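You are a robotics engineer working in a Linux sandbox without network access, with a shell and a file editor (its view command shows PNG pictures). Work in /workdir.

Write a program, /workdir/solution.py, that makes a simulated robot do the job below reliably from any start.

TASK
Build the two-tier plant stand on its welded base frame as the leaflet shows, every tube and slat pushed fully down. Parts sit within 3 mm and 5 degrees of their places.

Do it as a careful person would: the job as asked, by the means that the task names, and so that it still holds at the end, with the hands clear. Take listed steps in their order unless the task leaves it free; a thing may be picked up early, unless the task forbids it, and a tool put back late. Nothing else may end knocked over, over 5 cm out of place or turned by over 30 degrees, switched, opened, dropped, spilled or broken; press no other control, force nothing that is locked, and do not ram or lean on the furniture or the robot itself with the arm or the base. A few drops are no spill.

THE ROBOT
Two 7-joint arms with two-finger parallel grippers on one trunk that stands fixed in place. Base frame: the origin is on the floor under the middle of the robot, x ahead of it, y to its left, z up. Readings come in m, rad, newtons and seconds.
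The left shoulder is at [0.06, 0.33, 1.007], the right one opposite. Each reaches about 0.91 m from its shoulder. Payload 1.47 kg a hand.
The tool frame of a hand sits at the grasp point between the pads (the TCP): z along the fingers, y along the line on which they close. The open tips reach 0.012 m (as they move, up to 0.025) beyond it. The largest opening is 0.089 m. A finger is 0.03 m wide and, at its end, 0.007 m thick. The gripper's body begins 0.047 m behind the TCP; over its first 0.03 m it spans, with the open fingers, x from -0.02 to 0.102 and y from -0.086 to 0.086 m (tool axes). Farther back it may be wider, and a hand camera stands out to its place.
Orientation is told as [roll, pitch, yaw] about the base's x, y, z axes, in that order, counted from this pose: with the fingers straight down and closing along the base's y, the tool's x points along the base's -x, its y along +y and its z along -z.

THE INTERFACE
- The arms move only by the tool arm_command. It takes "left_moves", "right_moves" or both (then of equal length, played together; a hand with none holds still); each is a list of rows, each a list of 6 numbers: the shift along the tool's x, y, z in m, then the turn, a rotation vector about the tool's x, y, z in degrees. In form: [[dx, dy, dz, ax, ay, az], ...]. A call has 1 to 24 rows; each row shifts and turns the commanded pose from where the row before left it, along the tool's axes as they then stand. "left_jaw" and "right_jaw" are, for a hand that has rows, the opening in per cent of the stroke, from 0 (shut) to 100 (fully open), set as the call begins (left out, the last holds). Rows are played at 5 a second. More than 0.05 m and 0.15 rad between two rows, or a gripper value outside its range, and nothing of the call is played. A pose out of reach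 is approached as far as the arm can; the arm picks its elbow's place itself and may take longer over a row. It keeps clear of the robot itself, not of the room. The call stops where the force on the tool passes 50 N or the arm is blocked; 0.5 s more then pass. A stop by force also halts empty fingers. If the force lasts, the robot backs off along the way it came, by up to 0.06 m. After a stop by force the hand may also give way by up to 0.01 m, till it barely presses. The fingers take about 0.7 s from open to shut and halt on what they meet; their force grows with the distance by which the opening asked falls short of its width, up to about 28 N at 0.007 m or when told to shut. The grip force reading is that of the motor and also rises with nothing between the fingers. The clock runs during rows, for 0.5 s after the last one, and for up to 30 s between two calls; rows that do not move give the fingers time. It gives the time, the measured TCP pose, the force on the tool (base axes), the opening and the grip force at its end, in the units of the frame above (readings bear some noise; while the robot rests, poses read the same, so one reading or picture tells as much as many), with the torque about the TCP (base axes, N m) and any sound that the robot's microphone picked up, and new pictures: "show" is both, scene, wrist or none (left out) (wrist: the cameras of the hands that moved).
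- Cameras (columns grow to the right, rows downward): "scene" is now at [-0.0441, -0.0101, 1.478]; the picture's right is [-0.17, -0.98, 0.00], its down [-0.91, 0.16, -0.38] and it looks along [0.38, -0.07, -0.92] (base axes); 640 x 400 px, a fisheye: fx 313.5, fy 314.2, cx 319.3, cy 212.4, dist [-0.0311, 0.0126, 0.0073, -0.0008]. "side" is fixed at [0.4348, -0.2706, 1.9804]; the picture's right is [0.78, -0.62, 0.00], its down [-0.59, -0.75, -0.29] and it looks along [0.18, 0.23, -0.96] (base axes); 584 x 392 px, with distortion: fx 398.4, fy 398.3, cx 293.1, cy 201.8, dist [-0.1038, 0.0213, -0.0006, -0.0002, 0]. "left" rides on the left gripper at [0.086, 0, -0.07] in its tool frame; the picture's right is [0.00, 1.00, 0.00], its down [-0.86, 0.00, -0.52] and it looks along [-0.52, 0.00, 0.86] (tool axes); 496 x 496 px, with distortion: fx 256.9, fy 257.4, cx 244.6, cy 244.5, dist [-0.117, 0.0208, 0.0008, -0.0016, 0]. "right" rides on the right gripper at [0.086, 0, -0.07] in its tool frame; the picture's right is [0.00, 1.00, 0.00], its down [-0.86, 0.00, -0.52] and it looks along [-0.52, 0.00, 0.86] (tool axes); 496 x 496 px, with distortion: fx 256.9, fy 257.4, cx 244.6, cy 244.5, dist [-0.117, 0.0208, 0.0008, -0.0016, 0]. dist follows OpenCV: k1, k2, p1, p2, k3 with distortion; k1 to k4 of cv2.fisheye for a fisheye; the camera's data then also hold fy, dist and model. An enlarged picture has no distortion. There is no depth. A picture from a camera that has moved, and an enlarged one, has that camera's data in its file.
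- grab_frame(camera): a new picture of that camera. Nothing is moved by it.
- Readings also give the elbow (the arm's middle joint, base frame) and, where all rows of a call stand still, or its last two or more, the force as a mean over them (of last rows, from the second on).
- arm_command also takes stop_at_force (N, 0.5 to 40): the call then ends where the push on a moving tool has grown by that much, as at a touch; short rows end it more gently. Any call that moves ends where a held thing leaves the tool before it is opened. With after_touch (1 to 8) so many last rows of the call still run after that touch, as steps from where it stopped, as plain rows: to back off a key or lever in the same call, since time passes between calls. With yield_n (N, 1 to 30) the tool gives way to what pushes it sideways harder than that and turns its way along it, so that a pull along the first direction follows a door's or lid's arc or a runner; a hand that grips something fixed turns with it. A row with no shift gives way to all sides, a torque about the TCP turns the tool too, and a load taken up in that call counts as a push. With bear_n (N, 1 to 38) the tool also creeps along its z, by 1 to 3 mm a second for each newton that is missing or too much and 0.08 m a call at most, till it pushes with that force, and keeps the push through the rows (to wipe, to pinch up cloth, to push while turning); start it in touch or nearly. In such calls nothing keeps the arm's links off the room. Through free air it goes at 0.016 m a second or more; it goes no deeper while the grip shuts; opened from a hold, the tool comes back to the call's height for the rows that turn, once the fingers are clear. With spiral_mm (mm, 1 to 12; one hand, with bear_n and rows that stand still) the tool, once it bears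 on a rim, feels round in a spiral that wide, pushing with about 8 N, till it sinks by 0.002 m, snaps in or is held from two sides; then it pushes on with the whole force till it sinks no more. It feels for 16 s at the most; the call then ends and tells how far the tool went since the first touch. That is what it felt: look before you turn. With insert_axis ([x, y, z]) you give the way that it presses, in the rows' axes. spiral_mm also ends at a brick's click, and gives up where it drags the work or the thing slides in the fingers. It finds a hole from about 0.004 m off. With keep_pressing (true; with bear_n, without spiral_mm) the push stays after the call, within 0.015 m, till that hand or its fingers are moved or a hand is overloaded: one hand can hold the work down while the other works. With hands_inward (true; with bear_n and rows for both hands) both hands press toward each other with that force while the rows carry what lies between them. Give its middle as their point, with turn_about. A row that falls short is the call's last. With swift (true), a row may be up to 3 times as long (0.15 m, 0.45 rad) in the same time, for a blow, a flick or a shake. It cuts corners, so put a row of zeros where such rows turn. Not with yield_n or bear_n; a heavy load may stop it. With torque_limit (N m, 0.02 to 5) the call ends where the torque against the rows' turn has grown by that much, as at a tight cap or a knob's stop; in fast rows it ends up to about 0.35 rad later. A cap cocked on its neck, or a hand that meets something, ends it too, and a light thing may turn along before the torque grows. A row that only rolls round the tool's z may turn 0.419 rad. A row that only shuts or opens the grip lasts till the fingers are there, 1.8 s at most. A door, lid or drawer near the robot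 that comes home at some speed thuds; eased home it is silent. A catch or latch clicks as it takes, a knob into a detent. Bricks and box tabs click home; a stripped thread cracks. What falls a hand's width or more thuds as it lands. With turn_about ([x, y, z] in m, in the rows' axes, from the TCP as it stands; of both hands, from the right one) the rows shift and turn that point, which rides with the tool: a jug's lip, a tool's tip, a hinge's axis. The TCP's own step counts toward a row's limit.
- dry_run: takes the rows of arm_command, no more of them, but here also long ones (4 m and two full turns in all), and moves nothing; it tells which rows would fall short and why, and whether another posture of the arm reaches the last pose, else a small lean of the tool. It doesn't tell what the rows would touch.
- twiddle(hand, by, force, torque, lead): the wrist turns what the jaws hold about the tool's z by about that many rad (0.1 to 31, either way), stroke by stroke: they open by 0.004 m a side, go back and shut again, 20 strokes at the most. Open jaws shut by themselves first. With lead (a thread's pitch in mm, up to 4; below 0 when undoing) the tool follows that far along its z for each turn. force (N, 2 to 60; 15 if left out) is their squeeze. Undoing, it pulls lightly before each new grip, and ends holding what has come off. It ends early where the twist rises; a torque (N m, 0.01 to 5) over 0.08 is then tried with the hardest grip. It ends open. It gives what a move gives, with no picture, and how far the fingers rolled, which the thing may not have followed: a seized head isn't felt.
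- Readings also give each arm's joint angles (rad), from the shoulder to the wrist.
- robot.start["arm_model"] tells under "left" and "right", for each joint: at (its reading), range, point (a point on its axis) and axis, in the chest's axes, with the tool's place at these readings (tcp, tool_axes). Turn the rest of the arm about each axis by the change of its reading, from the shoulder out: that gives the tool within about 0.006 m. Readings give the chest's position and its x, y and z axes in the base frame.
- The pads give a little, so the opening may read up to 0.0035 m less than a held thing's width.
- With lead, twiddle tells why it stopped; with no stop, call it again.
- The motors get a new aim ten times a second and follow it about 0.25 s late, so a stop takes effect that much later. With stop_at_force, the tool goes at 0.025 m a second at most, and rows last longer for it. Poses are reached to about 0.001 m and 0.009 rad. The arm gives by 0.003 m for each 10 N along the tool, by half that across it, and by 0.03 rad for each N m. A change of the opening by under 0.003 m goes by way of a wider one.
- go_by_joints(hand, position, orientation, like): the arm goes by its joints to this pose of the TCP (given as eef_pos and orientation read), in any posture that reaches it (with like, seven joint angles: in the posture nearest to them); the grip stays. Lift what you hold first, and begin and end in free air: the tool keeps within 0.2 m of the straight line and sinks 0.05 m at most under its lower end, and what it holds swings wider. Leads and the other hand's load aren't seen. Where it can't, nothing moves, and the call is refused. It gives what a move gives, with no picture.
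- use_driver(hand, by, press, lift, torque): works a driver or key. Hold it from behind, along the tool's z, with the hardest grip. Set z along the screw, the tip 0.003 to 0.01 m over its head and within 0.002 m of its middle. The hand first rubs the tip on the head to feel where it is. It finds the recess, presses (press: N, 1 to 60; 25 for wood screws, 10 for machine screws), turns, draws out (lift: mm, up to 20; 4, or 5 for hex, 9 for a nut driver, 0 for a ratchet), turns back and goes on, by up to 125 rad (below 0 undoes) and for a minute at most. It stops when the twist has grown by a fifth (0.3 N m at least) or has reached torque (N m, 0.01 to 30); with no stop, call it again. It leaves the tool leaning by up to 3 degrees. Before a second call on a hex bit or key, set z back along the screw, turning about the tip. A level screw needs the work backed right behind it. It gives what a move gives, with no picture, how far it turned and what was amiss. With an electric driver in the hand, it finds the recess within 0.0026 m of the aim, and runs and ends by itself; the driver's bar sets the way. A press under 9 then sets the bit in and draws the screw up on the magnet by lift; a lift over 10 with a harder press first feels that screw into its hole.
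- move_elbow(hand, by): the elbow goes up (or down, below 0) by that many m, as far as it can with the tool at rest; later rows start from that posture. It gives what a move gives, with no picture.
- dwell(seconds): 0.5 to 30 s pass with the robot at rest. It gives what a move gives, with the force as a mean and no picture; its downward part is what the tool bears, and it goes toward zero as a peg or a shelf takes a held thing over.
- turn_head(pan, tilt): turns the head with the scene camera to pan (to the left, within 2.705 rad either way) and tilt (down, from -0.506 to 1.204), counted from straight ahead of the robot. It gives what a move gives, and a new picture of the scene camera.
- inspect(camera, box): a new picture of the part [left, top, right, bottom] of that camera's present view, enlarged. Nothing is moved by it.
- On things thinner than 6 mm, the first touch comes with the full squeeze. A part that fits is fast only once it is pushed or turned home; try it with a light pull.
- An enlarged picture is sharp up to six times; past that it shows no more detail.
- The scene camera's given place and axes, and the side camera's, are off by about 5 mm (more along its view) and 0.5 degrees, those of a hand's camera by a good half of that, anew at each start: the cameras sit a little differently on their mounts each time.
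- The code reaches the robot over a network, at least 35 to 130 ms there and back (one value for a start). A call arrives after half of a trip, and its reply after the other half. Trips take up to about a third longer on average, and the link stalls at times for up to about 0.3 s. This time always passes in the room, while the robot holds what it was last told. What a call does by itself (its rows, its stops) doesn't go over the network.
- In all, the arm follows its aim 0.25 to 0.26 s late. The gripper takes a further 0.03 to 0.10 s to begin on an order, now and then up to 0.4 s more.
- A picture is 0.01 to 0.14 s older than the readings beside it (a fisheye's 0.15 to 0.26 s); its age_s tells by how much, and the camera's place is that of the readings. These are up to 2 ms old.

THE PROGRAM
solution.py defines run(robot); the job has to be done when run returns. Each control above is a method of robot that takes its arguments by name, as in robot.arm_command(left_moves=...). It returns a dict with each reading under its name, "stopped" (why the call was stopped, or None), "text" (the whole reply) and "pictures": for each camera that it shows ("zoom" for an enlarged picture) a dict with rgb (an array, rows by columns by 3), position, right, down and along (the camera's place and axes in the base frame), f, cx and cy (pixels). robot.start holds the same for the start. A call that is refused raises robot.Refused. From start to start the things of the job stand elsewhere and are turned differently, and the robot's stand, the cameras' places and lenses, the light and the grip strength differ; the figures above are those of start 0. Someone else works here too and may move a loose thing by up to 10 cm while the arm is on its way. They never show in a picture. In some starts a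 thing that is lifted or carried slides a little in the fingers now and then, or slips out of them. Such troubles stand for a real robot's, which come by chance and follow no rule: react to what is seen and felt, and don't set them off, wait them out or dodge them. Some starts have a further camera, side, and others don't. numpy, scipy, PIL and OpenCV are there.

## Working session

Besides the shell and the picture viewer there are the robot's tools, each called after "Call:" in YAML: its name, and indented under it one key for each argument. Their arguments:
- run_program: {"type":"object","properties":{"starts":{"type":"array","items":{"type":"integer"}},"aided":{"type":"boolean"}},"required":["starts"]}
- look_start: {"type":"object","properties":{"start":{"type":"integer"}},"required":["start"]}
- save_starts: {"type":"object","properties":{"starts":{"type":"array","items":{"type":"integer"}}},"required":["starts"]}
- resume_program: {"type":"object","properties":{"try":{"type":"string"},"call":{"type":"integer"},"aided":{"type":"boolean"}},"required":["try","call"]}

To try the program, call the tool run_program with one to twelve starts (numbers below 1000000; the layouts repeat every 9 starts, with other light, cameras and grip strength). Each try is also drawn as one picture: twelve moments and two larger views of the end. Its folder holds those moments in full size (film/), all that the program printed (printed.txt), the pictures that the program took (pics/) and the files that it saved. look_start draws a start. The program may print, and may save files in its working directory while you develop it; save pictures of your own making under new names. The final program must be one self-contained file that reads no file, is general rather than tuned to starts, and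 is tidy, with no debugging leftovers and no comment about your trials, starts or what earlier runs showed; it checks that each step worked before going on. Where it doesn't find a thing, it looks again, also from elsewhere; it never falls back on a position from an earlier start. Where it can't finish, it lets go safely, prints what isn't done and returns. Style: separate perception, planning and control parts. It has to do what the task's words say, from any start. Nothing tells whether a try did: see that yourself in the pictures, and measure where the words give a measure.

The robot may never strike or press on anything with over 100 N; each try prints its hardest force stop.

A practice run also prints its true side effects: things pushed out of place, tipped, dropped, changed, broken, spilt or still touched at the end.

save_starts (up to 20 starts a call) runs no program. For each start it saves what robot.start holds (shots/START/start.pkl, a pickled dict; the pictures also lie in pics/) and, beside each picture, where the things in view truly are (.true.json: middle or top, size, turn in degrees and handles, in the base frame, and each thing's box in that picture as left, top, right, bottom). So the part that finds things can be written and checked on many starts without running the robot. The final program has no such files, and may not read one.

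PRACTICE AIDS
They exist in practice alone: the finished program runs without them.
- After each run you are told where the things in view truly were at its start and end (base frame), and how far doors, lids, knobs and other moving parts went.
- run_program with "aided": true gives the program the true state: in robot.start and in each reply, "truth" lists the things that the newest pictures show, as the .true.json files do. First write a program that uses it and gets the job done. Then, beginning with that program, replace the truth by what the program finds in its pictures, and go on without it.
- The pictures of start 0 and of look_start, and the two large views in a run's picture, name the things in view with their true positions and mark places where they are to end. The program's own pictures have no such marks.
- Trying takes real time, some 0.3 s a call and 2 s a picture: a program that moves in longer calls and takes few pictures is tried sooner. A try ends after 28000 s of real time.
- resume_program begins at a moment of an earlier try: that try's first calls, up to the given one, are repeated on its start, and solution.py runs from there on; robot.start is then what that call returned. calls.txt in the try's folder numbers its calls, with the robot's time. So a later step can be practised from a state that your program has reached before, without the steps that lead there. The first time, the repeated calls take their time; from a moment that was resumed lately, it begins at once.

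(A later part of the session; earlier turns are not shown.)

Call:
run_program:
  starts: [0,1,3,4,5,6,7,8]
  aided: true

```text
start 0: the program ran to its end; ended at 90 s after 54 calls; force stops 0; side effects: none; picture: runs/006_start0/film.png
truly, at the start (base frame, m): upright tube middle [0.569, -0.203, 0.808], turned -89.0 degrees; upright tube middle [0.57, -0.267, 0.808], turned -89.0 degrees; upright tube middle [0.621, -0.202, 0.808], turned -89.0 degrees; upright tube middle [0.622, -0.266, 0.808], turned -89.0 degrees; top rail middle [0.737, -0.201, 0.776], turned -89.0 degrees; top rail middle [0.738, -0.265, 0.776], turned -89.0 degrees; wooden slat middle [0.677, 0.187, 0.747], turned 2.0 degrees; wooden slat middle [0.75, 0.253, 0.747], turned -7.0 degrees; wooden slat middle [0.74, 0.324, 0.747], turned 2.0 degrees; wooden slat middle [0.732, 0.39, 0.747], turned 0.0 degrees; wooden slat middle [0.855, 0.456, 0.747], turned -7.0 degrees; wooden slat middle [0.729, -0.338, 0.747], turned -2.0 degrees; wooden slat middle [0.738, -0.426, 0.747], turned -8.0 degrees; workshop door middle [-0.001, -0.727, 1.023], turned to 0.0 degrees (shut 0.0, open 95.0); welded base frame middle [0.755, 0.0, 0.764], turned -90.0 degrees
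truly, at the end (base frame, m): upright tube middle [0.569, -0.203, 0.808], turned -89.0 degrees; upright tube middle [0.57, -0.267, 0.808], turned -89.0 degrees; upright tube middle [0.621, -0.202, 0.808], turned -89.0 degrees; upright tube middle [0.622, -0.266, 0.808], turned -89.0 degrees; top rail middle [0.737, -0.201, 0.776], turned -89.0 degrees; top rail middle [0.738, -0.265, 0.776], turned -89.0 degrees; wooden slat middle [0.677, 0.187, 0.747], turned 2.0 degrees; wooden slat middle [0.75, 0.253, 0.747], turned -7.0 degrees; wooden slat middle [0.74, 0.324, 0.747], turned 2.0 degrees; wooden slat middle [0.732, 0.39, 0.747], turned 0.0 degrees; wooden slat middle [0.855, 0.456, 0.747], turned -7.0 degrees; wooden slat middle [0.729, -0.338, 0.747], turned -2.0 degrees; wooden slat middle [0.738, -0.426, 0.747], turned -8.0 degrees; wooden parts holder middle [0.691, -0.234, 0.751], turned -89.0 degrees; welded base frame middle [0.755, 0.0, 0.764], turned -90.0 degrees
truly, parts that move: workshop door turns from 0 (shut) to 95 (open) degrees: 0 at the start, 0 to 0 on the way, 0 at the end
.4] [0.396, 0.846, -0.623, 1.279, 0.836, 0.504, -0.503] [0.3006, 0.2618, 1.1696] 59.4
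left to [0.8507 0.3508 0.9522] [0.    0.698 3.142] -> [0.8509 0.3512 0.9534] [0.005, 0.702, -3.138] None [-0.7, -0.2, -0.7] [0.391, 0.845, -0.618, 1.276, 0.838, 0.511, -0.503] [0.2978, 0.265, 1.1708] 61.7
left to [0.8509 0.3512 0.9533] [0.    0.698 3.142] -> [0.8509 0.3509 0.9531] [0.003, 0.693, -3.14] None [0.4, 0.3, -0.2] [0.391, 0.848, -0.625, 1.267, 0.831, 0.525, -0.49] [0.3032, 0.2637, 1.1683] 64.0
left to [0.8509 0.3509 0.9532] [0.    0.698 3.142] -> [0.8509 0.3508 0.9532] [-0.005, 0.704, 3.138] None [0.6, 0.3, 0.1] [0.396, 0.846, -0.623, 1.279, 0.833, 0.504, -0.499] [0.2988, 0.2617, 1.1708] 66.3
left to [0.8508 0.3508 0.9531] [0.    0.698 3.142] -> [0.8511 0.3507 0.9534] [0.004, 0.693, -3.14] None [-0.4, -0.8, -0.5] [0.391, 0.848, -0.623, 1.267, 0.829, 0.525, -0.49] [0.3017, 0.2652, 1.1671] 68.0
left to [0.8509 0.3509 0.9532] [0.    0.698 3.142] -> [0.8507 0.3506 0.9532] [-0.004, 0.7, 3.14] None [-0.2, -0.4, -0.4] [0.396, 0.846, -0.623, 1.278, 0.831, 0.511, -0.496] [0.301, 0.2618, 1.1705] 70.3
left to [0.62 0.1  1.1 ] [0.    0.349 2.356] -> [0.6202 0.1001 1.0999] [-0.004, 0.351, 2.355] None [0.1, -0.4, -0.1] [0.895, 0.227, -0.642, 1.532, 0.33, 1.129, -0.597] [0.1533, 0.2663, 1.281] 74.1
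left to [0.62 0.1  1.1 ] [0.    0.    1.571] -> [0.6205 0.1002 1.0987] [0.002, 0.005, 1.566] None [-0.4, 0.6, 0.1] [0.675, 0.6, -0.55, 0.892, 0.309, 1.716, -1.323] [0.2364, 0.2233, 1.2236] 76.1
right to [ 0.62 -0.12  1.1 ] [ 0.     1.047 -1.571] -> [ 0.6212 -0.1187  1.1009] [0.009, 1.044, -1.564] None [1.0, 0.3, 0.2] [2.595, -0.367, -2.44, 1.595, 0.855, 1.255, -1.747] [0.2009, -0.3757, 1.268] 79.3
left to [0.6205 0.1002 1.0987] [0.    0.    1.571] -> [0.6199 0.0997 1.0994] [0.0, -0.002, 1.574] None [0.5, -0.8, 0.0] [0.679, 0.602, -0.552, 0.887, 0.304, 1.719, -1.311] [0.2354, 0.2227, 1.2221] 80.5
left to [0.6199 0.0997 1.0994] [0.    0.    1.571] -> [0.6198 0.0997 1.0994] [0.0, -0.002, 1.574] None [0.7, -0.3, 0.4] [0.679, 0.602, -0.552, 0.887, 0.304, 1.719, -1.311] [0.2354, 0.2227, 1.2221] 82.8
left to [0.6198 0.0997 1.0994] [0.    0.    1.571] -> [0.6194 0.1002 1.0996] [0.002, -0.001, 1.569] None [-0.7, 0.1, 0.0] [0.679, 0.6, -0.55, 0.888, 0.302, 1.719, -1.316] [0.2354, 0.2227, 1.2221] 85.1
left to [0.62 0.1  1.1 ] [0.    0.    3.142] -> [0.6195 0.0995 1.1001] [0.0, -0.002, -3.142] None [0.8, -0.6, -0.9] [0.78, 0.653, -0.787, 0.876, 0.454, 1.752, 0.195] [0.2355, 0.2103, 1.216] 89.3

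start 1: the program ran to its end; ended at 55 s after 30 calls; force stops 0; side effects: none; picture: runs/006_start1/film.png
truly, at the start (base frame, m): upright tube middle [0.571, -0.18, 0.808], turned -91.0 degrees; upright tube middle [0.57, -0.244, 0.808], turned -91.0 degrees; upright tube middle [0.623, -0.181, 0.808], turned -91.0 degrees; upright tube middle [0.622, -0.245, 0.808], turned -91.0 degrees; top rail middle [0.739, -0.184, 0.776], turned -91.0 degrees; top rail middle [0.738, -0.248, 0.776], turned -91.0 degrees; wooden slat middle [0.756, 0.192, 0.747], turned -1.0 degrees; wooden slat middle [0.764, 0.243, 0.747], turned 2.0 degrees; wooden slat middle [0.745, 0.32, 0.747], turned 6.0 degrees; wooden slat middle [0.764, 0.386, 0.747], turned 1.0 degrees; wooden slat middle [0.761, 0.467, 0.747], turned 5.0 degrees; wooden slat middle [0.739, -0.325, 0.747], turned -4.0 degrees; wooden slat middle [0.716, -0.436, 0.747], turned 16.0 degrees; workshop door middle [-0.001, -0.727, 1.023], turned to 0.0 degrees (shut 0.0, open 95.0); welded base frame middle [0.755, 0.0, 0.764], turned -90.0 degrees
truly, at the end (base frame, m): upright tube middle [0.571, -0.18, 0.808], turned -91.0 degrees; upright tube middle [0.57, -0.244, 0.808], turned -91.0 degrees; upright tube middle [0.623, -0.181, 0.808], turned -91.0 degrees; upright tube middle [0.622, -0.245, 0.808], turned -91.0 degrees; top rail middle [0.739, -0.184, 0.776], turned -91.0 degrees; top rail middle [0.738, -0.248, 0.776], turned -91.0 degrees; wooden slat middle [0.756, 0.192, 0.747], turned -1.0 degrees; wooden slat middle [0.764, 0.243, 0.747], turned 2.0 degrees; wooden slat middle [0.745, 0.32, 0.747], turned 6.0 degrees; wooden slat middle [0.764, 0.386, 0.747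], turned 1.0 degrees; wooden slat middle [0.761, 0.467, 0.747], turned 5.0 degrees; wooden slat middle [0.739, -0.325, 0.747], turned -4.0 degrees; wooden slat middle [0.716, -0.436, 0.747], turned 16.0 degrees; wooden parts holder middle [0.692, -0.215, 0.751], turned -91.0 degrees
truly, parts that move: workshop door turns from 0 (shut) to 95 (open) degrees: 0 at the start, 0 to 0 on the way, 0 at the end
2, 0.12, 1.304, -0.375, 0.822, 0.731] [0.2641, 0.2251, 1.1955] 17.8
left to [0.69 0.07 0.91] [0.    0.524 1.571] -> [0.6899 0.0721 0.9098] [-0.002, 0.523, 1.571] None [0.0, -0.1, -0.2] [-0.326, 0.881, 0.883, 1.342, -0.166, 0.983, -1.211] [0.3059, 0.373, 1.1643] 22.1
left to [0.66 0.02 0.92] [0.    0.96  2.793] -> [0.6595 0.0207 0.9226] [0.003, 0.962, 2.794] None [-0.3, 0.4, 0.4] [0.625, 0.478, -0.019, 2.056, 0.559, -0.391, -0.365] [0.2064, 0.2244, 1.242] 25.8
left to [0.6  0.1  1.02] [0.    0.611 3.142] -> [0.5989 0.099  1.0211] [0.005, 0.612, 3.142] None [-1.1, 0.3, 0.1] [1.909, 0.578, -1.595, 2.061, 0.606, 0.565, 0.052] [0.0587, 0.1628, 1.2535] 28.4
left to [0.56 0.33 1.05] [0.    0.611 3.142] -> [0.5627 0.3304 1.0471] [0.005, 0.609, 3.14] None [-0.3, -0.6, 0.5] [2.208, 0.473, -2.283, 2.335, 0.7, 0.593, -0.508] [0.0309, 0.2213, 1.2826] 30.2
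right to [ 0.56 -0.33  1.03] [0.    0.611 3.142] -> [ 0.5601 -0.3306  1.0309] [0.002, 0.614, 3.141] None [0.4, -0.9, -0.2] [0.002, -0.3, -0.002, 2.423, -0.005, 0.405, 0.003] [0.0242, -0.3262, 1.302] 31.7
right to [ 0.7  -0.38  1.  ] [0.    0.436 3.142] -> [ 0.7018 -0.3801  0.9991] [-0.002, 0.438, -3.142] None [-0.2, 0.2, -0.8] [-0.026, 0.274, -0.068, 1.761, 0.091, 0.672, -0.147] [0.1924, -0.3355, 1.2765] 34.8
right to [ 0.6  -0.12  1.02] [0.    0.611 3.142] -> [ 0.5959 -0.1194  1.0216] [0.004, 0.613, 3.14] None [0.5, 0.1, -1.0] [0.323, -0.009, 0.098, 2.114, -0.497, 0.524, 0.792] [0.106, -0.3091, 1.299] 39.0
right to [0.7  0.   0.91] [0.    0.384 3.142] -> [7.044e-01 9.000e-04 9.116e-01] [-0.004, 0.386, 3.142] None [0.8, -0.5, -0.6] [0.414, 0.709, 0.15, 1.312, -0.386, 0.819, 0.735] [0.2688, -0.2291, 1.1946] 42.3
right to [ 0.69 -0.07  0.91] [ 0.     0.524 -1.571] -> [ 0.686  -0.0708  0.9103] [0.002, 0.525, -1.569] None [0.5, -0.7, 0.0] [-0.332, 0.867, 0.881, 1.365, -0.154, 0.972, -1.215] [0.3061, -0.3739, 1.1691] 47.3
right to [ 0.66 -0.02  0.92] [ 0.     0.96  -2.793] -> [ 0.6615 -0.0217  0.9197] [0.0, 0.958, -2.791] None [1.2, -0.5, -1.2] [0.628, 0.487, -0.033, 2.053, 0.534, -0.389, -0.344] [0.2063, -0.2238, 1.2401] 50.9
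right to [ 0.6  -0.1   1.02] [0.    0.611 3.142] -> [ 0.6027 -0.1005  1.0186] [0.0, 0.618, 3.142] None [0.0, -0.8, 0.9] [1.887, 0.595, -1.58, 2.054, 0.627, 0.564, 0.04] [0.0584, -0.1573, 1.252] 53.6
right to [ 0.56 -0.33  1.05] [0.    0.611 3.142] -> [ 0.5578 -0.3281  1.0492] [-0.001, 0.609, -3.14] None [0.2, 0.5, -0.6] [2.218, 0.497, -2.293, 2.346, 0.709, 0.609, -0.508] [0.025, -0.217, 1.2844] 55.4

start 3: the program ran to its end; ended at 58 s after 30 calls; force stops 0; side effects: none; picture: runs/006_start3/film.png
truly, at the start (base frame, m): upright tube middle [0.585, -0.163, 0.808], turned -100.0 degrees; upright tube middle [0.574, -0.226, 0.808], turned -100.0 degrees; upright tube middle [0.636, -0.172, 0.808], turned -100.0 degrees; upright tube middle [0.625, -0.235, 0.808], turned -100.0 degrees; top rail middle [0.75, -0.192, 0.776], turned -100.0 degrees; top rail middle [0.739, -0.255, 0.776], turned -100.0 degrees; wooden slat middle [0.684, 0.165, 0.747], turned 6.0 degrees; wooden slat middle [0.685, 0.254, 0.747], turned 1.0 degrees; wooden slat middle [0.733, 0.318, 0.747], turned 4.0 degrees; wooden slat middle [0.748, 0.376, 0.747], turned 0.0 degrees; wooden slat middle [0.705, 0.452, 0.747], turned 6.0 degrees; wooden slat middle [0.846, -0.345, 0.747], turned -2.0 degrees; wooden slat middle [0.709, -0.441, 0.747], turned 16.0 degrees; wooden parts holder middle [0.7, -0.216, 0.751], turned -100.0 degrees; welded base frame middle [0.755, 0.0, 0.764], turned -90.0 degrees
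truly, at the end (base frame, m): upright tube middle [0.585, -0.163, 0.808], turned -100.0 degrees; upright tube middle [0.574, -0.226, 0.808], turned -100.0 degrees; upright tube middle [0.636, -0.172, 0.808], turned -100.0 degrees; upright tube middle [0.625, -0.235, 0.808], turned -100.0 degrees; top rail middle [0.75, -0.192, 0.776], turned -100.0 degrees; top rail middle [0.739, -0.255, 0.776], turned -100.0 degrees; wooden slat middle [0.684, 0.165, 0.747], turned 6.0 degrees; wooden slat middle [0.685, 0.254, 0.747], turned 1.0 degrees; wooden slat middle [0.733, 0.318, 0.747], turned 4.0 degrees; wooden slat middle [0.748, 0.376, 0.747], turned 0.0 degrees; wooden slat middle [0.705, 0.452, 0.747], turned 6.0 degrees; wooden slat middle [0.846, -0.345, 0.747], turned -2.0 degrees; wooden slat middle [0.709, -0.441, 0.747], turned 16.0 degrees; wooden parts holder middle [0.7, -0.216, 0.751], turned -100.0 degrees
9, -0.394, 0.812, 0.752] [0.2654, 0.2295, 1.1957] 18.7
left to [0.69 0.07 0.91] [0.    0.524 1.571] -> [0.6911 0.0708 0.9104] [0.003, 0.529, 1.569] None [-0.2, -0.2, -0.3] [-0.318, 0.888, 0.878, 1.323, -0.157, 0.995, -1.22] [0.3107, 0.3724, 1.1658] 23.1
left to [0.66 0.02 0.92] [0.    0.96  2.793] -> [0.6617 0.023  0.9191] [-0.004, 0.956, 2.787] None [-0.4, -0.8, 0.4] [0.613, 0.487, -0.016, 2.054, 0.541, -0.391, -0.36] [0.2069, 0.2244, 1.2413] 27.6
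left to [0.6  0.1  1.02] [0.    0.611 3.142] -> [0.6004 0.0969 1.0208] [0.007, 0.614, -3.141] None [0.0, 0.8, 0.0] [1.899, 0.595, -1.588, 2.054, 0.628, 0.571, 0.042] [0.0593, 0.1585, 1.2502] 31.0
left to [0.56 0.33 1.05] [0.    0.611 3.142] -> [0.5582 0.3324 1.0486] [0.003, 0.611, -3.136] None [-0.1, -0.6, -0.5] [2.234, 0.485, -2.311, 2.349, 0.693, 0.593, -0.501] [0.0278, 0.2243, 1.2834] 32.9
right to [ 0.56 -0.33  1.03] [0.    0.611 3.142] -> [ 0.5604 -0.33    1.03  ] [0.002, 0.614, 3.136] None [-0.3, 0.0, 0.1] [-0.007, -0.298, 0.007, 2.423, -0.009, 0.403, 0.014] [0.0254, -0.3263, 1.3036] 33.7
right to [ 0.7  -0.38  1.  ] [0.    0.436 3.142] -> [ 0.6988 -0.3789  1.0002] [-0.002, 0.436, -3.136] None [-0.5, -0.2, 0.2] [-0.028, 0.264, -0.063, 1.772, 0.089, 0.674, -0.148] [0.1847, -0.3344, 1.2756] 36.9
right to [ 0.6  -0.12  1.02] [0.    0.611 3.142] -> [ 0.6009 -0.1198  1.0214] [0.004, 0.616, 3.138] None [-0.3, -0.5, -0.4] [0.325, 0.005, 0.094, 2.1, -0.506, 0.52, 0.799] [0.1071, -0.3079, 1.2999] 40.8
right to [0.7  0.   0.91] [0.    0.384 3.142] -> [ 0.7026 -0.0014  0.9084] [0.002, 0.382, -3.139] None [0.1, -0.3, 0.0] [0.412, 0.703, 0.148, 1.328, -0.389, 0.815, 0.737] [0.2641, -0.2306, 1.1947] 44.3
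right to [ 0.69 -0.07  0.91] [ 0.     0.524 -1.571] -> [ 0.6881 -0.0698  0.9099] [-0.003, 0.527, -1.576] None [-0.5, -0.8, -0.4] [-0.325, 0.878, 0.88, 1.349, -0.157, 0.979, -1.21] [0.3082, -0.3692, 1.167] 49.3
right to [ 0.66 -0.02  0.92] [ 0.     0.96  -2.793] -> [ 0.6592 -0.0211  0.9195] [-0.014, 0.962, -2.8] None [1.0, -0.5, -0.4] [0.6, 0.483, -0.002, 2.063, 0.524, -0.401, -0.339] [0.2133, -0.2268, 1.2424] 53.0
right to [ 0.6  -0.1   1.02] [0.    0.611 3.142] -> [ 0.6004 -0.1001  1.0192] [-0.004, 0.616, 3.136] None [-0.5, -0.6, -0.4] [1.899, 0.599, -1.59, 2.061, 0.634, 0.564, 0.038] [0.0572, -0.1539, 1.2496] 55.6
right to [ 0.56 -0.33  1.05] [0.    0.611 3.142] -> [ 0.5576 -0.3301  1.0531] [0.007, 0.609, -3.136] None [0.2, -0.9, -0.2] [2.211, 0.506, -2.295, 2.337, 0.702, 0.621, -0.506] [0.0265, -0.2173, 1.2789] 57.5

start 4: the program ran to its end; ended at 56 s after 30 calls; force stops 0; side effects: none; picture: runs/006_start4/film.png
truly, at the start (base frame, m): upright tube middle [0.605, -0.173, 0.808], turned -92.0 degrees; upright tube middle [0.603, -0.237, 0.808], turned -92.0 degrees; upright tube middle [0.657, -0.175, 0.808], turned -92.0 degrees; upright tube middle [0.655, -0.239, 0.808], turned -92.0 degrees; top rail middle [0.773, -0.179, 0.776], turned -92.0 degrees; top rail middle [0.771, -0.243, 0.776], turned -92.0 degrees; wooden slat middle [0.697, 0.151, 0.747], turned 3.0 degrees; wooden slat middle [0.771, 0.232, 0.747], turned -8.0 degrees; wooden slat middle [0.691, 0.308, 0.747], turned -4.0 degrees; wooden slat middle [0.747, 0.381, 0.747], turned 5.0 degrees; wooden slat middle [0.755, 0.468, 0.747], turned -15.0 degrees; wooden slat middle [0.684, -0.343, 0.747], turned 2.0 degrees; wooden slat middle [0.644, -0.432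, 0.747], turned -3.0 degrees; wooden parts holder middle [0.726, -0.209, 0.751], turned -92.0 degrees; welded base frame middle [0.755, 0.0, 0.764], turned -90.0 degrees
truly, at the end (base frame, m): upright tube middle [0.605, -0.173, 0.808], turned -92.0 degrees; upright tube middle [0.603, -0.237, 0.808], turned -92.0 degrees; upright tube middle [0.657, -0.175, 0.808], turned -92.0 degrees; upright tube middle [0.655, -0.239, 0.808], turned -92.0 degrees; top rail middle [0.773, -0.179, 0.776], turned -92.0 degrees; top rail middle [0.771, -0.243, 0.776], turned -92.0 degrees; wooden slat middle [0.697, 0.151, 0.747], turned 3.0 degrees; wooden slat middle [0.771, 0.232, 0.747], turned -8.0 degrees; wooden slat middle [0.691, 0.308, 0.747], turned -4.0 degrees; wooden slat middle [0.747, 0.381, 0.747], turned 5.0 degrees; wooden slat middle [0.755, 0.468, 0.747], turned -15.0 degrees; wooden slat middle [0.684, -0.343, 0.747], turned 2.0 degrees; wooden slat middle [0.644, -0.432, 0.747], turned -3.0 degrees; wooden parts holder middle [0.726, -0.209, 0.751], turned -92.0 degrees
1, 0.136, 1.337, -0.379, 0.813, 0.737] [0.2633, 0.2305, 1.1994] 17.7
left to [0.69 0.07 0.91] [0.    0.524 1.571] -> [0.6877 0.0704 0.9094] [-0.007, 0.522, 1.562] None [0.3, 0.7, 0.5] [-0.333, 0.878, 0.892, 1.356, -0.175, 0.974, -1.21] [0.3065, 0.3719, 1.1706] 22.5
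left to [0.66 0.02 0.92] [0.    0.96  2.793] -> [0.6611 0.0195 0.9188] [0.006, 0.96, 2.796] None [-1.4, 0.3, -0.2] [0.621, 0.492, -0.016, 2.047, 0.557, -0.394, -0.363] [0.2116, 0.226, 1.2406] 26.8
left to [0.6  0.1  1.02] [0.    0.611 3.142] -> [0.5996 0.1014 1.0218] [0.003, 0.613, 3.14] None [-0.2, -0.8, 0.0] [1.909, 0.574, -1.599, 2.063, 0.6, 0.564, 0.051] [0.0557, 0.1623, 1.2547] 30.1
left to [0.56 0.33 1.05] [0.    0.611 3.142] -> [0.5587 0.3272 1.0499] [-0.005, 0.609, -3.14] None [0.1, 0.2, -1.3] [2.222, 0.496, -2.292, 2.344, 0.688, 0.6, -0.483] [0.026, 0.2194, 1.2802] 32.1
right to [ 0.56 -0.33  1.03] [0.    0.611 3.142] -> [ 0.5595 -0.3311  1.0306] [0.005, 0.618, -3.138] None [-0.3, 0.4, 0.0] [0.005, -0.304, -0.009, 2.428, -0.01, 0.4, 0.005] [0.0239, -0.3304, 1.3041] 33.3
right to [ 0.7  -0.38  1.  ] [0.    0.436 3.142] -> [ 0.7017 -0.3801  0.9979] [0.001, 0.435, -3.138] None [-0.2, -0.3, -0.3] [-0.023, 0.276, -0.072, 1.761, 0.087, 0.674, -0.145] [0.1924, -0.3368, 1.277] 35.7
right to [ 0.6  -0.12  1.02] [0.    0.611 3.142] -> [ 0.598  -0.1183  1.0241] [-0.002, 0.613, 3.136] None [0.4, -0.5, 0.2] [0.328, -0.005, 0.094, 2.103, -0.49, 0.529, 0.791] [0.1011, -0.3081, 1.3001] 38.6
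right to [0.7  0.   0.91] [0.    0.384 3.142] -> [ 0.7039 -0.0028  0.9112] [0.002, 0.386, 3.138] None [1.4, 0.7, 0.4] [0.414, 0.702, 0.147, 1.323, -0.391, 0.819, 0.738] [0.265, -0.231, 1.1984] 41.9
right to [ 0.69 -0.07  0.91] [ 0.     0.524 -1.571] -> [ 0.6895 -0.0683  0.9078] [-0.002, 0.528, -1.567] None [0.7, -0.5, -0.7] [-0.319, 0.888, 0.88, 1.337, -0.162, 0.983, -1.215] [0.3095, -0.3672, 1.1656] 46.8
right to [ 0.66 -0.02  0.92] [ 0.     0.96  -2.793] -> [ 0.6593 -0.0183  0.9213] [0.001, 0.961, -2.789] None [-1.0, -0.3, 0.2] [0.656, 0.485, -0.054, 2.054, 0.541, -0.389, -0.339] [0.2044, -0.2231, 1.2411] 51.1
right to [ 0.6  -0.1   1.02] [0.    0.611 3.142] -> [ 0.5994 -0.0985  1.0198] [-0.002, 0.612, -3.14] None [-0.3, 0.1, -0.8] [1.902, 0.586, -1.588, 2.059, 0.613, 0.567, 0.049] [0.0575, -0.1594, 1.2511] 54.5
right to [ 0.56 -0.33  1.05] [0.    0.611 3.142] -> [ 0.5584 -0.3316  1.0493] [-0.003, 0.608, 3.137] None [-0.9, -0.2, 0.8] [2.217, 0.492, -2.299, 2.344, 0.7, 0.606, -0.503] [0.0278, -0.2221, 1.2816] 56.3

start 5: the program ran to its end; ended at 53 s after 30 calls; force stops 0; side effects: none; picture: runs/006_start5/film.png
truly, at the start (base frame, m): upright tube middle [0.623, -0.21, 0.808], turned -88.0 degrees; upright tube middle [0.625, -0.274, 0.808], turned -88.0 degrees; upright tube middle [0.674, -0.208, 0.808], turned -88.0 degrees; upright tube middle [0.677, -0.272, 0.808], turned -88.0 degrees; top rail middle [0.79, -0.203, 0.776], turned -88.0 degrees; top rail middle [0.793, -0.267, 0.776], turned -88.0 degrees; wooden slat middle [0.658, 0.171, 0.747], turned 6.0 degrees; wooden slat middle [0.718, 0.25, 0.747], turned -7.0 degrees; wooden slat middle [0.694, 0.316, 0.747], turned 0.0 degrees; wooden slat middle [0.753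, 0.382, 0.747], turned 1.0 degrees; wooden slat middle [0.742, 0.486, 0.747], turned -24.0 degrees; wooden slat middle [0.775, -0.344, 0.747], turned 4.0 degrees; wooden slat middle [0.66, -0.429, 0.747], turned -15.0 degrees; workshop door middle [-0.001, -0.727, 1.023], turned to 0.0 degrees (shut 0.0, open 95.0); welded base frame middle [0.755, 0.0, 0.764], turned -90.0 degrees
truly, at the end (base frame, m): upright tube middle [0.623, -0.21, 0.808], turned -88.0 degrees; upright tube middle [0.625, -0.274, 0.808], turned -88.0 degrees; upright tube middle [0.674, -0.208, 0.808], turned -88.0 degrees; upright tube middle [0.677, -0.272, 0.808], turned -88.0 degrees; top rail middle [0.79, -0.203, 0.776], turned -88.0 degrees; top rail middle [0.793, -0.267, 0.776], turned -88.0 degrees; wooden slat middle [0.658, 0.171, 0.747], turned 6.0 degrees; wooden slat middle [0.718, 0.25, 0.747], turned -7.0 degrees; wooden slat middle [0.694, 0.316, 0.747], turned 0.0 degrees; wooden slat middle [0.753, 0.382, 0.747], turned 1.0 degrees; wooden slat middle [0.742, 0.486, 0.747], turned -24.0 degrees; wooden slat middle [0.775, -0.344, 0.747], turned 4.0 degrees; wooden slat middle [0.66, -0.429, 0.747], turned -15.0 degrees; wooden parts holder middle [0.746, -0.237, 0.751], turned -88.0 degrees
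truly, parts that move: workshop door turns from 0 (shut) to 95 (open) degrees: 0 at the start, 0 to 0 on the way, 0 at the end
0.1] [0.415, 0.7, 0.15, 1.333, -0.393, 0.812, 0.74] [0.2666, 0.229, 1.1983] 17.6
left to [0.69 0.07 0.91] [0.    0.524 1.571] -> [0.6893 0.0691 0.9112] [-0.007, 0.527, 1.565] None [0.4, 0.1, 1.2] [-0.337, 0.89, 0.908, 1.346, -0.188, 0.979, -1.199] [0.3084, 0.3737, 1.1657] 22.6
left to [0.66 0.02 0.92] [0.    0.96  2.793] -> [0.6588 0.0191 0.9206] [0.009, 0.956, 2.796] None [-0.1, -0.1, -0.4] [0.641, 0.482, -0.04, 2.058, 0.531, -0.384, -0.332] [0.207, 0.2237, 1.2428] 26.4
left to [0.6  0.1  1.02] [0.    0.611 3.142] -> [0.5987 0.0992 1.0195] [0.0, 0.616, -3.14] None [0.3, 1.2, -0.4] [1.909, 0.595, -1.595, 2.065, 0.621, 0.564, 0.049] [0.0543, 0.1577, 1.2493] 29.0
left to [0.56 0.33 1.05] [0.    0.611 3.142] -> [0.5597 0.3302 1.0516] [0.004, 0.611, 3.142] None [-0.8, 1.3, 0.7] [2.239, 0.482, -2.314, 2.34, 0.681, 0.6, -0.49] [0.0261, 0.2235, 1.285] 30.8
right to [ 0.56 -0.33  1.03] [0.    0.611 3.142] -> [ 0.5608 -0.3297  1.0292] [-0.002, 0.609, -3.142] None [-0.4, -0.1, 0.3] [0.009, -0.293, -0.009, 2.419, -0.003, 0.407, 0.003] [0.0254, -0.3314, 1.3043] 32.1
right to [ 0.7  -0.38  1.  ] [0.    0.436 3.142] -> [ 0.6995 -0.379   1.0022] [0.004, 0.436, 3.14] None [1.3, 0.5, 0.5] [-0.019, 0.264, -0.072, 1.766, 0.08, 0.677, -0.133] [0.1859, -0.3366, 1.2773] 34.7
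right to [ 0.6  -0.12  1.02] [0.    0.611 3.142] -> [ 0.6008 -0.1235  1.0189] [0.004, 0.611, -3.141] None [0.4, 0.6, -0.3] [0.323, 0.002, 0.087, 2.108, -0.49, 0.511, 0.777] [0.1089, -0.3103, 1.2975] 37.7
right to [0.7  0.   0.91] [0.    0.384 3.142] -> [0.6992 0.     0.9115] [0.002, 0.386, 3.14] None [0.6, 0.0, 0.2] [0.421, 0.689, 0.145, 1.34, -0.391, 0.812, 0.747] [0.2617, -0.2322, 1.2011] 40.4
right to [ 0.69 -0.07  0.91] [ 0.     0.524 -1.571] -> [ 0.6898 -0.0684  0.9105] [-0.003, 0.529, -1.567] None [0.2, -0.2, -0.3] [-0.314, 0.887, 0.876, 1.326, -0.155, 0.991, -1.218] [0.3075, -0.3678, 1.1678] 44.6
right to [ 0.66 -0.02  0.92] [ 0.     0.96  -2.793] -> [ 0.6603 -0.0205  0.9208] [0.0, 0.967, -2.791] None [-0.7, 0.2, 0.9] [0.614, 0.487, -0.012, 2.056, 0.538, -0.403, -0.351] [0.2124, -0.2237, 1.2369] 48.4
right to [ 0.6  -0.1   1.02] [0.    0.611 3.142] -> [ 0.5999 -0.0995  1.0186] [-0.003, 0.612, -3.142] None [0.5, 0.0, 0.5] [1.899, 0.597, -1.588, 2.059, 0.637, 0.569, 0.031] [0.0561, -0.1566, 1.2479] 51.0
right to [ 0.56 -0.33  1.05] [0.    0.611 3.142] -> [ 0.5578 -0.3306  1.0525] [0.0, 0.611, 3.14] None [0.0, -0.7, 0.4] [2.224, 0.501, -2.304, 2.342, 0.696, 0.611, -0.499] [0.0241, -0.2185, 1.2812] 52.9

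start 6: the program ran to its end; ended at 58 s after 30 calls; force stops 0; side effects: none; picture: runs/006_start6/film.png
truly, at the start (base frame, m): upright tube middle [0.55, -0.207, 0.808], turned -87.0 degrees; upright tube middle [0.554, -0.271, 0.808], turned -87.0 degrees; upright tube middle [0.602, -0.204, 0.808], turned -87.0 degrees; upright tube middle [0.606, -0.268, 0.808], turned -87.0 degrees; top rail middle [0.718, -0.197, 0.776], turned -87.0 degrees; top rail middle [0.722, -0.261, 0.776], turned -87.0 degrees; wooden slat middle [0.654, 0.186, 0.747], turned 10.0 degrees; wooden slat middle [0.73, 0.256, 0.747], turned 2.0 degrees; wooden slat middle [0.737, 0.312, 0.747], turned 1.0 degrees; wooden slat middle [0.777, 0.373, 0.747], turned 6.0 degrees; wooden slat middle [0.826, 0.482, 0.747], turned 19.0 degrees; wooden slat middle [0.764, -0.345, 0.747], turned 3.0 degrees; wooden slat middle [0.758, -0.434, 0.747], turned -8.0 degrees; workshop door middle [-0.001, -0.727, 1.023], turned to 0.0 degrees (shut 0.0, open 95.0); welded base frame middle [0.755, 0.0, 0.764], turned -90.0 degrees
truly, at the end (base frame, m): upright tube middle [0.55, -0.207, 0.808], turned -87.0 degrees; upright tube middle [0.554, -0.271, 0.808], turned -87.0 degrees; upright tube middle [0.602, -0.204, 0.808], turned -87.0 degrees; upright tube middle [0.606, -0.268, 0.808], turned -87.0 degrees; top rail middle [0.718, -0.197, 0.776], turned -87.0 degrees; top rail middle [0.722, -0.261, 0.776], turned -87.0 degrees; wooden slat middle [0.654, 0.186, 0.747], turned 10.0 degrees; wooden slat middle [0.73, 0.256, 0.747], turned 2.0 degrees; wooden slat middle [0.737, 0.312, 0.747], turned 1.0 degrees; wooden slat middle [0.777, 0.373, 0.747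], turned 6.0 degrees; wooden slat middle [0.826, 0.482, 0.747], turned 19.0 degrees; wooden slat middle [0.764, -0.345, 0.747], turned 3.0 degrees; wooden slat middle [0.758, -0.434, 0.747], turned -8.0 degrees; wooden parts holder middle [0.674, -0.231, 0.751], turned -87.0 degrees
truly, parts that move: workshop door turns from 0 (shut) to 95 (open) degrees: 0 at the start, 0 to 0 on the way, 0 at the end
 0.684, 0.141, 1.353, -0.387, 0.801, 0.74] [0.2641, 0.2324, 1.1992] 17.6
left to [0.69 0.07 0.91] [0.    0.524 1.571] -> [0.6917 0.0682 0.9103] [0.0, 0.529, 1.566] None [-0.8, -0.4, -1.2] [-0.319, 0.901, 0.894, 1.318, -0.18, 0.993, -1.208] [0.3122, 0.3697, 1.1608] 21.9
left to [0.66 0.02 0.92] [0.    0.96  2.793] -> [0.6592 0.0209 0.9196] [-0.014, 0.958, 2.779] None [-0.5, -0.5, 0.1] [0.637, 0.485, -0.033, 2.054, 0.562, -0.393, -0.37] [0.2084, 0.2223, 1.2422] 26.3
left to [0.6  0.1  1.02] [0.    0.611 3.142] -> [0.6023 0.0992 1.02  ] [0.009, 0.612, -3.14] None [0.3, 0.2, 0.8] [1.888, 0.56, -1.573, 2.056, 0.585, 0.555, 0.065] [0.0635, 0.1664, 1.2545] 29.8
left to [0.56 0.33 1.05] [0.    0.611 3.142] -> [0.5576 0.331  1.0528] [-0.002, 0.612, 3.136] None [0.3, -0.4, 0.1] [2.241, 0.492, -2.32, 2.344, 0.686, 0.606, -0.501] [0.0199, 0.2233, 1.2834] 31.6
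right to [ 0.56 -0.33  1.03] [0.    0.611 3.142] -> [ 0.5589 -0.3298  1.0295] [0.002, 0.616, -3.136] None [-0.2, -0.5, -1.1] [0.016, -0.304, -0.016, 2.431, -0.009, 0.396, 0.003] [0.0208, -0.3315, 1.3043] 33.0
right to [ 0.7  -0.38  1.  ] [0.    0.436 3.142] -> [ 0.7016 -0.3786  1.0019] [0.0, 0.433, 3.142] None [-0.2, 0.6, 0.4] [-0.016, 0.274, -0.077, 1.752, 0.087, 0.686, -0.14] [0.1936, -0.3359, 1.2746] 36.3
right to [ 0.6  -0.12  1.02] [0.    0.611 3.142] -> [ 0.5985 -0.1218  1.0192] [0.007, 0.612, -3.141] None [0.2, -0.1, 0.0] [0.325, -0.002, 0.091, 2.112, -0.504, 0.517, 0.794] [0.1062, -0.3079, 1.296] 40.4
right to [0.7  0.   0.91] [0.    0.384 3.142] -> [0.6991 0.0032 0.9096] [-0.007, 0.386, -3.141] None [0.1, -0.2, 0.7] [0.415, 0.696, 0.154, 1.339, -0.391, 0.805, 0.745] [0.2639, -0.2304, 1.1992] 43.1
right to [ 0.69 -0.07  0.91] [ 0.     0.524 -1.571] -> [ 0.6901 -0.0722  0.9132] [0.0, 0.523, -1.574] None [-0.2, -0.3, 0.8] [-0.335, 0.888, 0.901, 1.335, -0.183, 0.993, -1.197] [0.3046, -0.3728, 1.1688] 47.5
right to [ 0.66 -0.02  0.92] [ 0.     0.96  -2.793] -> [ 0.661  -0.0207  0.919 ] [0.009, 0.96, -2.78] None [-0.7, 0.1, -0.4] [0.632, 0.489, -0.037, 2.054, 0.527, -0.393, -0.34] [0.2108, -0.2226, 1.2418] 52.0
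right to [ 0.6  -0.1   1.02] [0.    0.611 3.142] -> [ 0.6009 -0.101   1.0209] [-0.006, 0.611, 3.14] None [0.7, -0.1, 0.5] [1.901, 0.569, -1.588, 2.059, 0.59, 0.562, 0.061] [0.0588, -0.1632, 1.2547] 55.5
right to [ 0.56 -0.33  1.05] [0.    0.611 3.142] -> [ 0.5583 -0.3297  1.0496] [0.0, 0.611, 3.137] None [0.7, -0.5, 0.1] [2.231, 0.492, -2.302, 2.347, 0.688, 0.597, -0.487] [0.0237, -0.2198, 1.2808] 57.4

start 7: the program ran to its end; ended at 59 s after 30 calls; force stops 0; side effects: none; picture: runs/006_start7/film.png
truly, at the start (base frame, m): upright tube middle [0.549, -0.182, 0.808], turned -94.0 degrees; upright tube middle [0.545, -0.246, 0.808], turned -94.0 degrees; upright tube middle [0.601, -0.186, 0.808], turned -94.0 degrees; upright tube middle [0.597, -0.25, 0.808], turned -94.0 degrees; top rail middle [0.717, -0.193, 0.776], turned -94.0 degrees; top rail middle [0.712, -0.257, 0.776], turned -94.0 degrees; wooden slat middle [0.736, 0.152, 0.747], turned 0.0 degrees; wooden slat middle [0.739, 0.236, 0.747], turned -8.0 degrees; wooden slat middle [0.772, 0.327, 0.747], turned -2.0 degrees; wooden slat middle [0.731, 0.384, 0.747], turned -3.0 degrees; wooden slat middle [0.767, 0.48, 0.747], turned 19.0 degrees; wooden slat middle [0.782, -0.333, 0.747], turned 5.0 degrees; wooden slat middle [0.743, -0.431, 0.747], turned -11.0 degrees; workshop door middle [-0.001, -0.727, 1.023], turned to 0.0 degrees (shut 0.0, open 95.0); welded base frame middle [0.755, 0.0, 0.764], turned -90.0 degrees
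truly, at the end (base frame, m): upright tube middle [0.549, -0.182, 0.808], turned -94.0 degrees; upright tube middle [0.545, -0.246, 0.808], turned -94.0 degrees; upright tube middle [0.601, -0.186, 0.808], turned -94.0 degrees; upright tube middle [0.597, -0.25, 0.808], turned -94.0 degrees; top rail middle [0.717, -0.193, 0.776], turned -94.0 degrees; top rail middle [0.712, -0.257, 0.776], turned -94.0 degrees; wooden slat middle [0.736, 0.152, 0.747], turned 0.0 degrees; wooden slat middle [0.739, 0.236, 0.747], turned -8.0 degrees; wooden slat middle [0.772, 0.327, 0.747], turned -2.0 degrees; wooden slat middle [0.731, 0.384, 0.747], turned -3.0 degrees; wooden slat middle [0.767, 0.48, 0.747], turned 19.0 degrees; wooden slat middle [0.782, -0.333, 0.747], turned 5.0 degrees; wooden slat middle [0.743, -0.431, 0.747], turned -11.0 degrees; wooden parts holder middle [0.669, -0.222, 0.751], turned -94.0 degrees
truly, parts that move: workshop door turns from 0 (shut) to 95 (open) degrees: 0 at the start, 0 to 0 on the way, 0 at the end
57, 1.323, -0.403, 0.826, 0.747] [0.2694, 0.2318, 1.1989] 19.4
left to [0.69 0.07 0.91] [0.    0.524 1.571] -> [0.689  0.0696 0.9089] [0.002, 0.53, 1.567] None [-0.9, -0.6, -0.4] [-0.328, 0.888, 0.89, 1.342, -0.166, 0.983, -1.213] [0.3099, 0.3736, 1.1696] 24.4
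left to [0.66 0.02 0.92] [0.    0.96  2.793] -> [0.66   0.0185 0.9208] [-0.009, 0.96, 2.782] None [-0.3, -0.4, -0.2] [0.639, 0.487, -0.033, 2.047, 0.562, -0.389, -0.368] [0.2073, 0.2211, 1.2423] 28.2
left to [0.6  0.1  1.02] [0.    0.611 3.142] -> [0.5999 0.1003 1.0201] [-0.004, 0.613, 3.142] None [-0.1, -0.3, 0.0] [1.904, 0.585, -1.592, 2.061, 0.602, 0.565, 0.058] [0.0588, 0.1595, 1.2528] 30.9
left to [0.56 0.33 1.05] [0.    0.611 3.142] -> [0.5608 0.3291 1.0498] [0.005, 0.611, -3.14] None [0.4, -1.2, -0.9] [2.22, 0.483, -2.293, 2.339, 0.696, 0.599, -0.499] [0.0284, 0.2232, 1.2857] 32.8
right to [ 0.56 -0.33  1.03] [0.    0.611 3.142] -> [ 0.56   -0.3298  1.0306] [0.0, 0.613, -3.142] None [-0.1, -0.5, 0.4] [0.017, -0.298, -0.017, 2.423, -0.012, 0.407, 0.009] [0.0245, -0.3311, 1.3055] 34.1
right to [ 0.7  -0.38  1.  ] [0.    0.436 3.142] -> [ 0.6999 -0.3796  1.0014] [0.0, 0.436, 3.138] None [0.0, -0.6, -0.5] [-0.01, 0.267, -0.084, 1.765, 0.093, 0.677, -0.143] [0.1856, -0.3364, 1.2758] 37.3
right to [ 0.6  -0.12  1.02] [0.    0.611 3.142] -> [ 0.5994 -0.121   1.02  ] [0.005, 0.611, -3.138] None [0.9, -1.2, 1.2] [0.335, 0.002, 0.08, 2.107, -0.496, 0.518, 0.784] [0.1086, -0.3093, 1.3005] 41.4
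right to [0.7  0.   0.91] [0.    0.384 3.142] -> [7.011e-01 2.000e-04 9.108e-01] [0.0, 0.386, 3.14] None [0.0, 0.3, -0.7] [0.422, 0.698, 0.14, 1.332, -0.386, 0.813, 0.74] [0.2634, -0.2314, 1.2015] 44.9
right to [ 0.69 -0.07  0.91] [ 0.     0.524 -1.571] -> [ 0.689  -0.0701  0.9109] [0.007, 0.525, -1.563] None [0.4, 0.7, 1.0] [-0.335, 0.887, 0.902, 1.347, -0.185, 0.979, -1.203] [0.309, -0.3719, 1.1679] 49.9
right to [ 0.66 -0.02  0.92] [ 0.     0.96  -2.793] -> [ 0.66   -0.0203  0.92  ] [0.0, 0.958, -2.786] None [-1.5, -1.0, -0.2] [0.621, 0.483, -0.024, 2.058, 0.524, -0.391, -0.339] [0.2102, -0.2251, 1.2422] 53.8
right to [ 0.6  -0.1   1.02] [0.    0.611 3.142] -> [ 0.5988 -0.1012  1.0204] [-0.012, 0.614, 3.129] None [-0.1, -0.4, 0.6] [1.911, 0.583, -1.599, 2.068, 0.618, 0.564, 0.051] [0.0584, -0.1627, 1.2497] 56.4
right to [ 0.56 -0.33  1.05] [0.    0.611 3.142] -> [ 0.5608 -0.3279  1.052 ] [0.005, 0.606, -3.138] None [-0.9, 0.2, -1.1] [2.227, 0.482, -2.3, 2.332, 0.667, 0.606, -0.475] [0.0279, -0.2232, 1.281] 59.0

start 8: the program ran to its end; ended at 53 s after 30 calls; force stops 0; side effects: none; picture: runs/006_start8/film.png
truly, at the start (base frame, m): upright tube middle [0.574, -0.156, 0.808], turned -94.0 degrees; upright tube middle [0.569, -0.22, 0.808], turned -94.0 degrees; upright tube middle [0.625, -0.16, 0.808], turned -94.0 degrees; upright tube middle [0.621, -0.224, 0.808], turned -94.0 degrees; top rail middle [0.741, -0.168, 0.776], turned -94.0 degrees; top rail middle [0.737, -0.232, 0.776], turned -94.0 degrees; wooden slat middle [0.653, 0.174, 0.747], turned -7.0 degrees; wooden slat middle [0.777, 0.255, 0.747], turned 4.0 degrees; wooden slat middle [0.752, 0.315, 0.747], turned -2.0 degrees; wooden slat middle [0.779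, 0.382, 0.747], turned 4.0 degrees; wooden slat middle [0.765, 0.476, 0.747], turned -2.0 degrees; wooden slat middle [0.834, -0.336, 0.747], turned 3.0 degrees; wooden slat middle [0.774, -0.446, 0.747], turned 31.0 degrees; wooden parts holder middle [0.693, -0.197, 0.751], turned -94.0 degrees; welded base frame middle [0.755, 0.0, 0.764], turned -90.0 degrees
truly, at the end (base frame, m): upright tube middle [0.574, -0.156, 0.808], turned -94.0 degrees; upright tube middle [0.569, -0.22, 0.808], turned -94.0 degrees; upright tube middle [0.625, -0.16, 0.808], turned -94.0 degrees; upright tube middle [0.621, -0.224, 0.808], turned -94.0 degrees; top rail middle [0.741, -0.168, 0.776], turned -94.0 degrees; top rail middle [0.737, -0.232, 0.776], turned -94.0 degrees; wooden slat middle [0.653, 0.174, 0.747], turned -7.0 degrees; wooden slat middle [0.777, 0.255, 0.747], turned 4.0 degrees; wooden slat middle [0.752, 0.315, 0.747], turned -2.0 degrees; wooden slat middle [0.779, 0.382, 0.747], turned 4.0 degrees; wooden slat middle [0.765, 0.476, 0.747], turned -2.0 degrees; wooden slat middle [0.834, -0.336, 0.747], turned 3.0 degrees; wooden slat middle [0.774, -0.446, 0.747], turned 31.0 degrees; wooden parts holder middle [0.693, -0.197, 0.751], turned -94.0 degrees
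688, 0.141, 1.346, -0.384, 0.801, 0.742] [0.2618, 0.2292, 1.201] 16.4
left to [0.69 0.07 0.91] [0.    0.524 1.571] -> [0.6904 0.0696 0.9103] [0.0, 0.518, 1.568] None [0.4, -1.2, 0.3] [-0.321, 0.894, 0.894, 1.328, -0.187, 0.993, -1.199] [0.3087, 0.3701, 1.165] 20.7
left to [0.66 0.02 0.92] [0.    0.96  2.793] -> [0.6609 0.022  0.9212] [0.012, 0.962, 2.801] None [0.6, 0.3, 0.0] [0.616, 0.482, -0.021, 2.059, 0.524, -0.393, -0.333] [0.2074, 0.227, 1.2438] 24.3
left to [0.6  0.1  1.02] [0.    0.611 3.142] -> [0.6006 0.0992 1.0199] [0.007, 0.611, 3.14] None [0.3, -0.3, -0.6] [1.897, 0.579, -1.585, 2.058, 0.613, 0.564, 0.045] [0.0607, 0.1625, 1.2539] 26.9
left to [0.56 0.33 1.05] [0.    0.611 3.142] -> [0.5577 0.3297 1.0512] [-0.01, 0.611, -3.142] None [-0.8, 0.4, -0.1] [2.248, 0.489, -2.316, 2.347, 0.663, 0.592, -0.471] [0.0262, 0.2217, 1.2815] 28.7
right to [ 0.56 -0.33  1.03] [0.    0.611 3.142] -> [ 0.5595 -0.3295  1.03  ] [0.002, 0.613, 3.138] None [0.5, -0.9, -0.2] [0.0, -0.3, 0.002, 2.424, -0.009, 0.405, 0.01] [0.0235, -0.3311, 1.3034] 30.0
right to [ 0.7  -0.38  1.  ] [0.    0.436 3.142] -> [ 0.7012 -0.3797  1.0001] [-0.005, 0.431, -3.14] None [-0.2, 0.0, 0.8] [-0.031, 0.276, -0.061, 1.754, 0.093, 0.684, -0.15] [0.1908, -0.3378, 1.2721] 32.5
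right to [ 0.6  -0.12  1.02] [0.    0.611 3.142] -> [ 0.5994 -0.1207  1.0189] [0.005, 0.608, -3.14] None [-0.8, -0.2, -0.2] [0.318, 0.003, 0.098, 2.105, -0.49, 0.522, 0.782] [0.1098, -0.3051, 1.2981] 35.5
right to [0.7  0.   0.91] [0.    0.384 3.142] -> [ 7.008e-01 -3.000e-04  9.113e-01] [0.0, 0.387, -3.14] None [0.1, 0.6, 0.0] [0.41, 0.693, 0.155, 1.337, -0.396, 0.81, 0.742] [0.2649, -0.2302, 1.2009] 38.9
right to [ 0.69 -0.07  0.91] [ 0.     0.524 -1.571] -> [ 0.6894 -0.0713  0.9102] [0.003, 0.525, -1.569] None [0.5, -0.3, 0.2] [-0.328, 0.88, 0.885, 1.346, -0.164, 0.979, -1.211] [0.3073, -0.3727, 1.1679] 43.9
right to [ 0.66 -0.02  0.92] [ 0.     0.96  -2.793] -> [ 0.6602 -0.0206  0.9196] [-0.002, 0.96, -2.798] None [-0.3, 0.4, -0.2] [0.63, 0.489, -0.023, 2.049, 0.571, -0.394, -0.37] [0.2073, -0.2202, 1.2419] 48.2
right to [ 0.6  -0.1   1.02] [0.    0.611 3.142] -> [ 0.5997 -0.0999  1.0208] [0.003, 0.614, -3.136] None [-0.8, 0.2, -1.0] [1.904, 0.592, -1.595, 2.059, 0.618, 0.569, 0.04] [0.0558, -0.1592, 1.2487] 51.6
right to [ 0.56 -0.33  1.05] [0.    0.611 3.142] -> [ 0.559  -0.3296  1.0493] [0.002, 0.609, -3.14] None [0.1, 0.1, 0.5] [2.211, 0.496, -2.286, 2.342, 0.702, 0.604, -0.503] [0.0278, -0.2173, 1.2781] 53.4
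```

```bash
cd /workdir; ls runs; grep -E "stopped" runs/*/printed.txt | grep -v "00[2345]_" | cut -c1-200
```

```text
002_start2
003_start2
004_start2
005_start2
006_start0
006_start1
006_start3
006_start4
006_start5
006_start6
006_start7
006_start8
```

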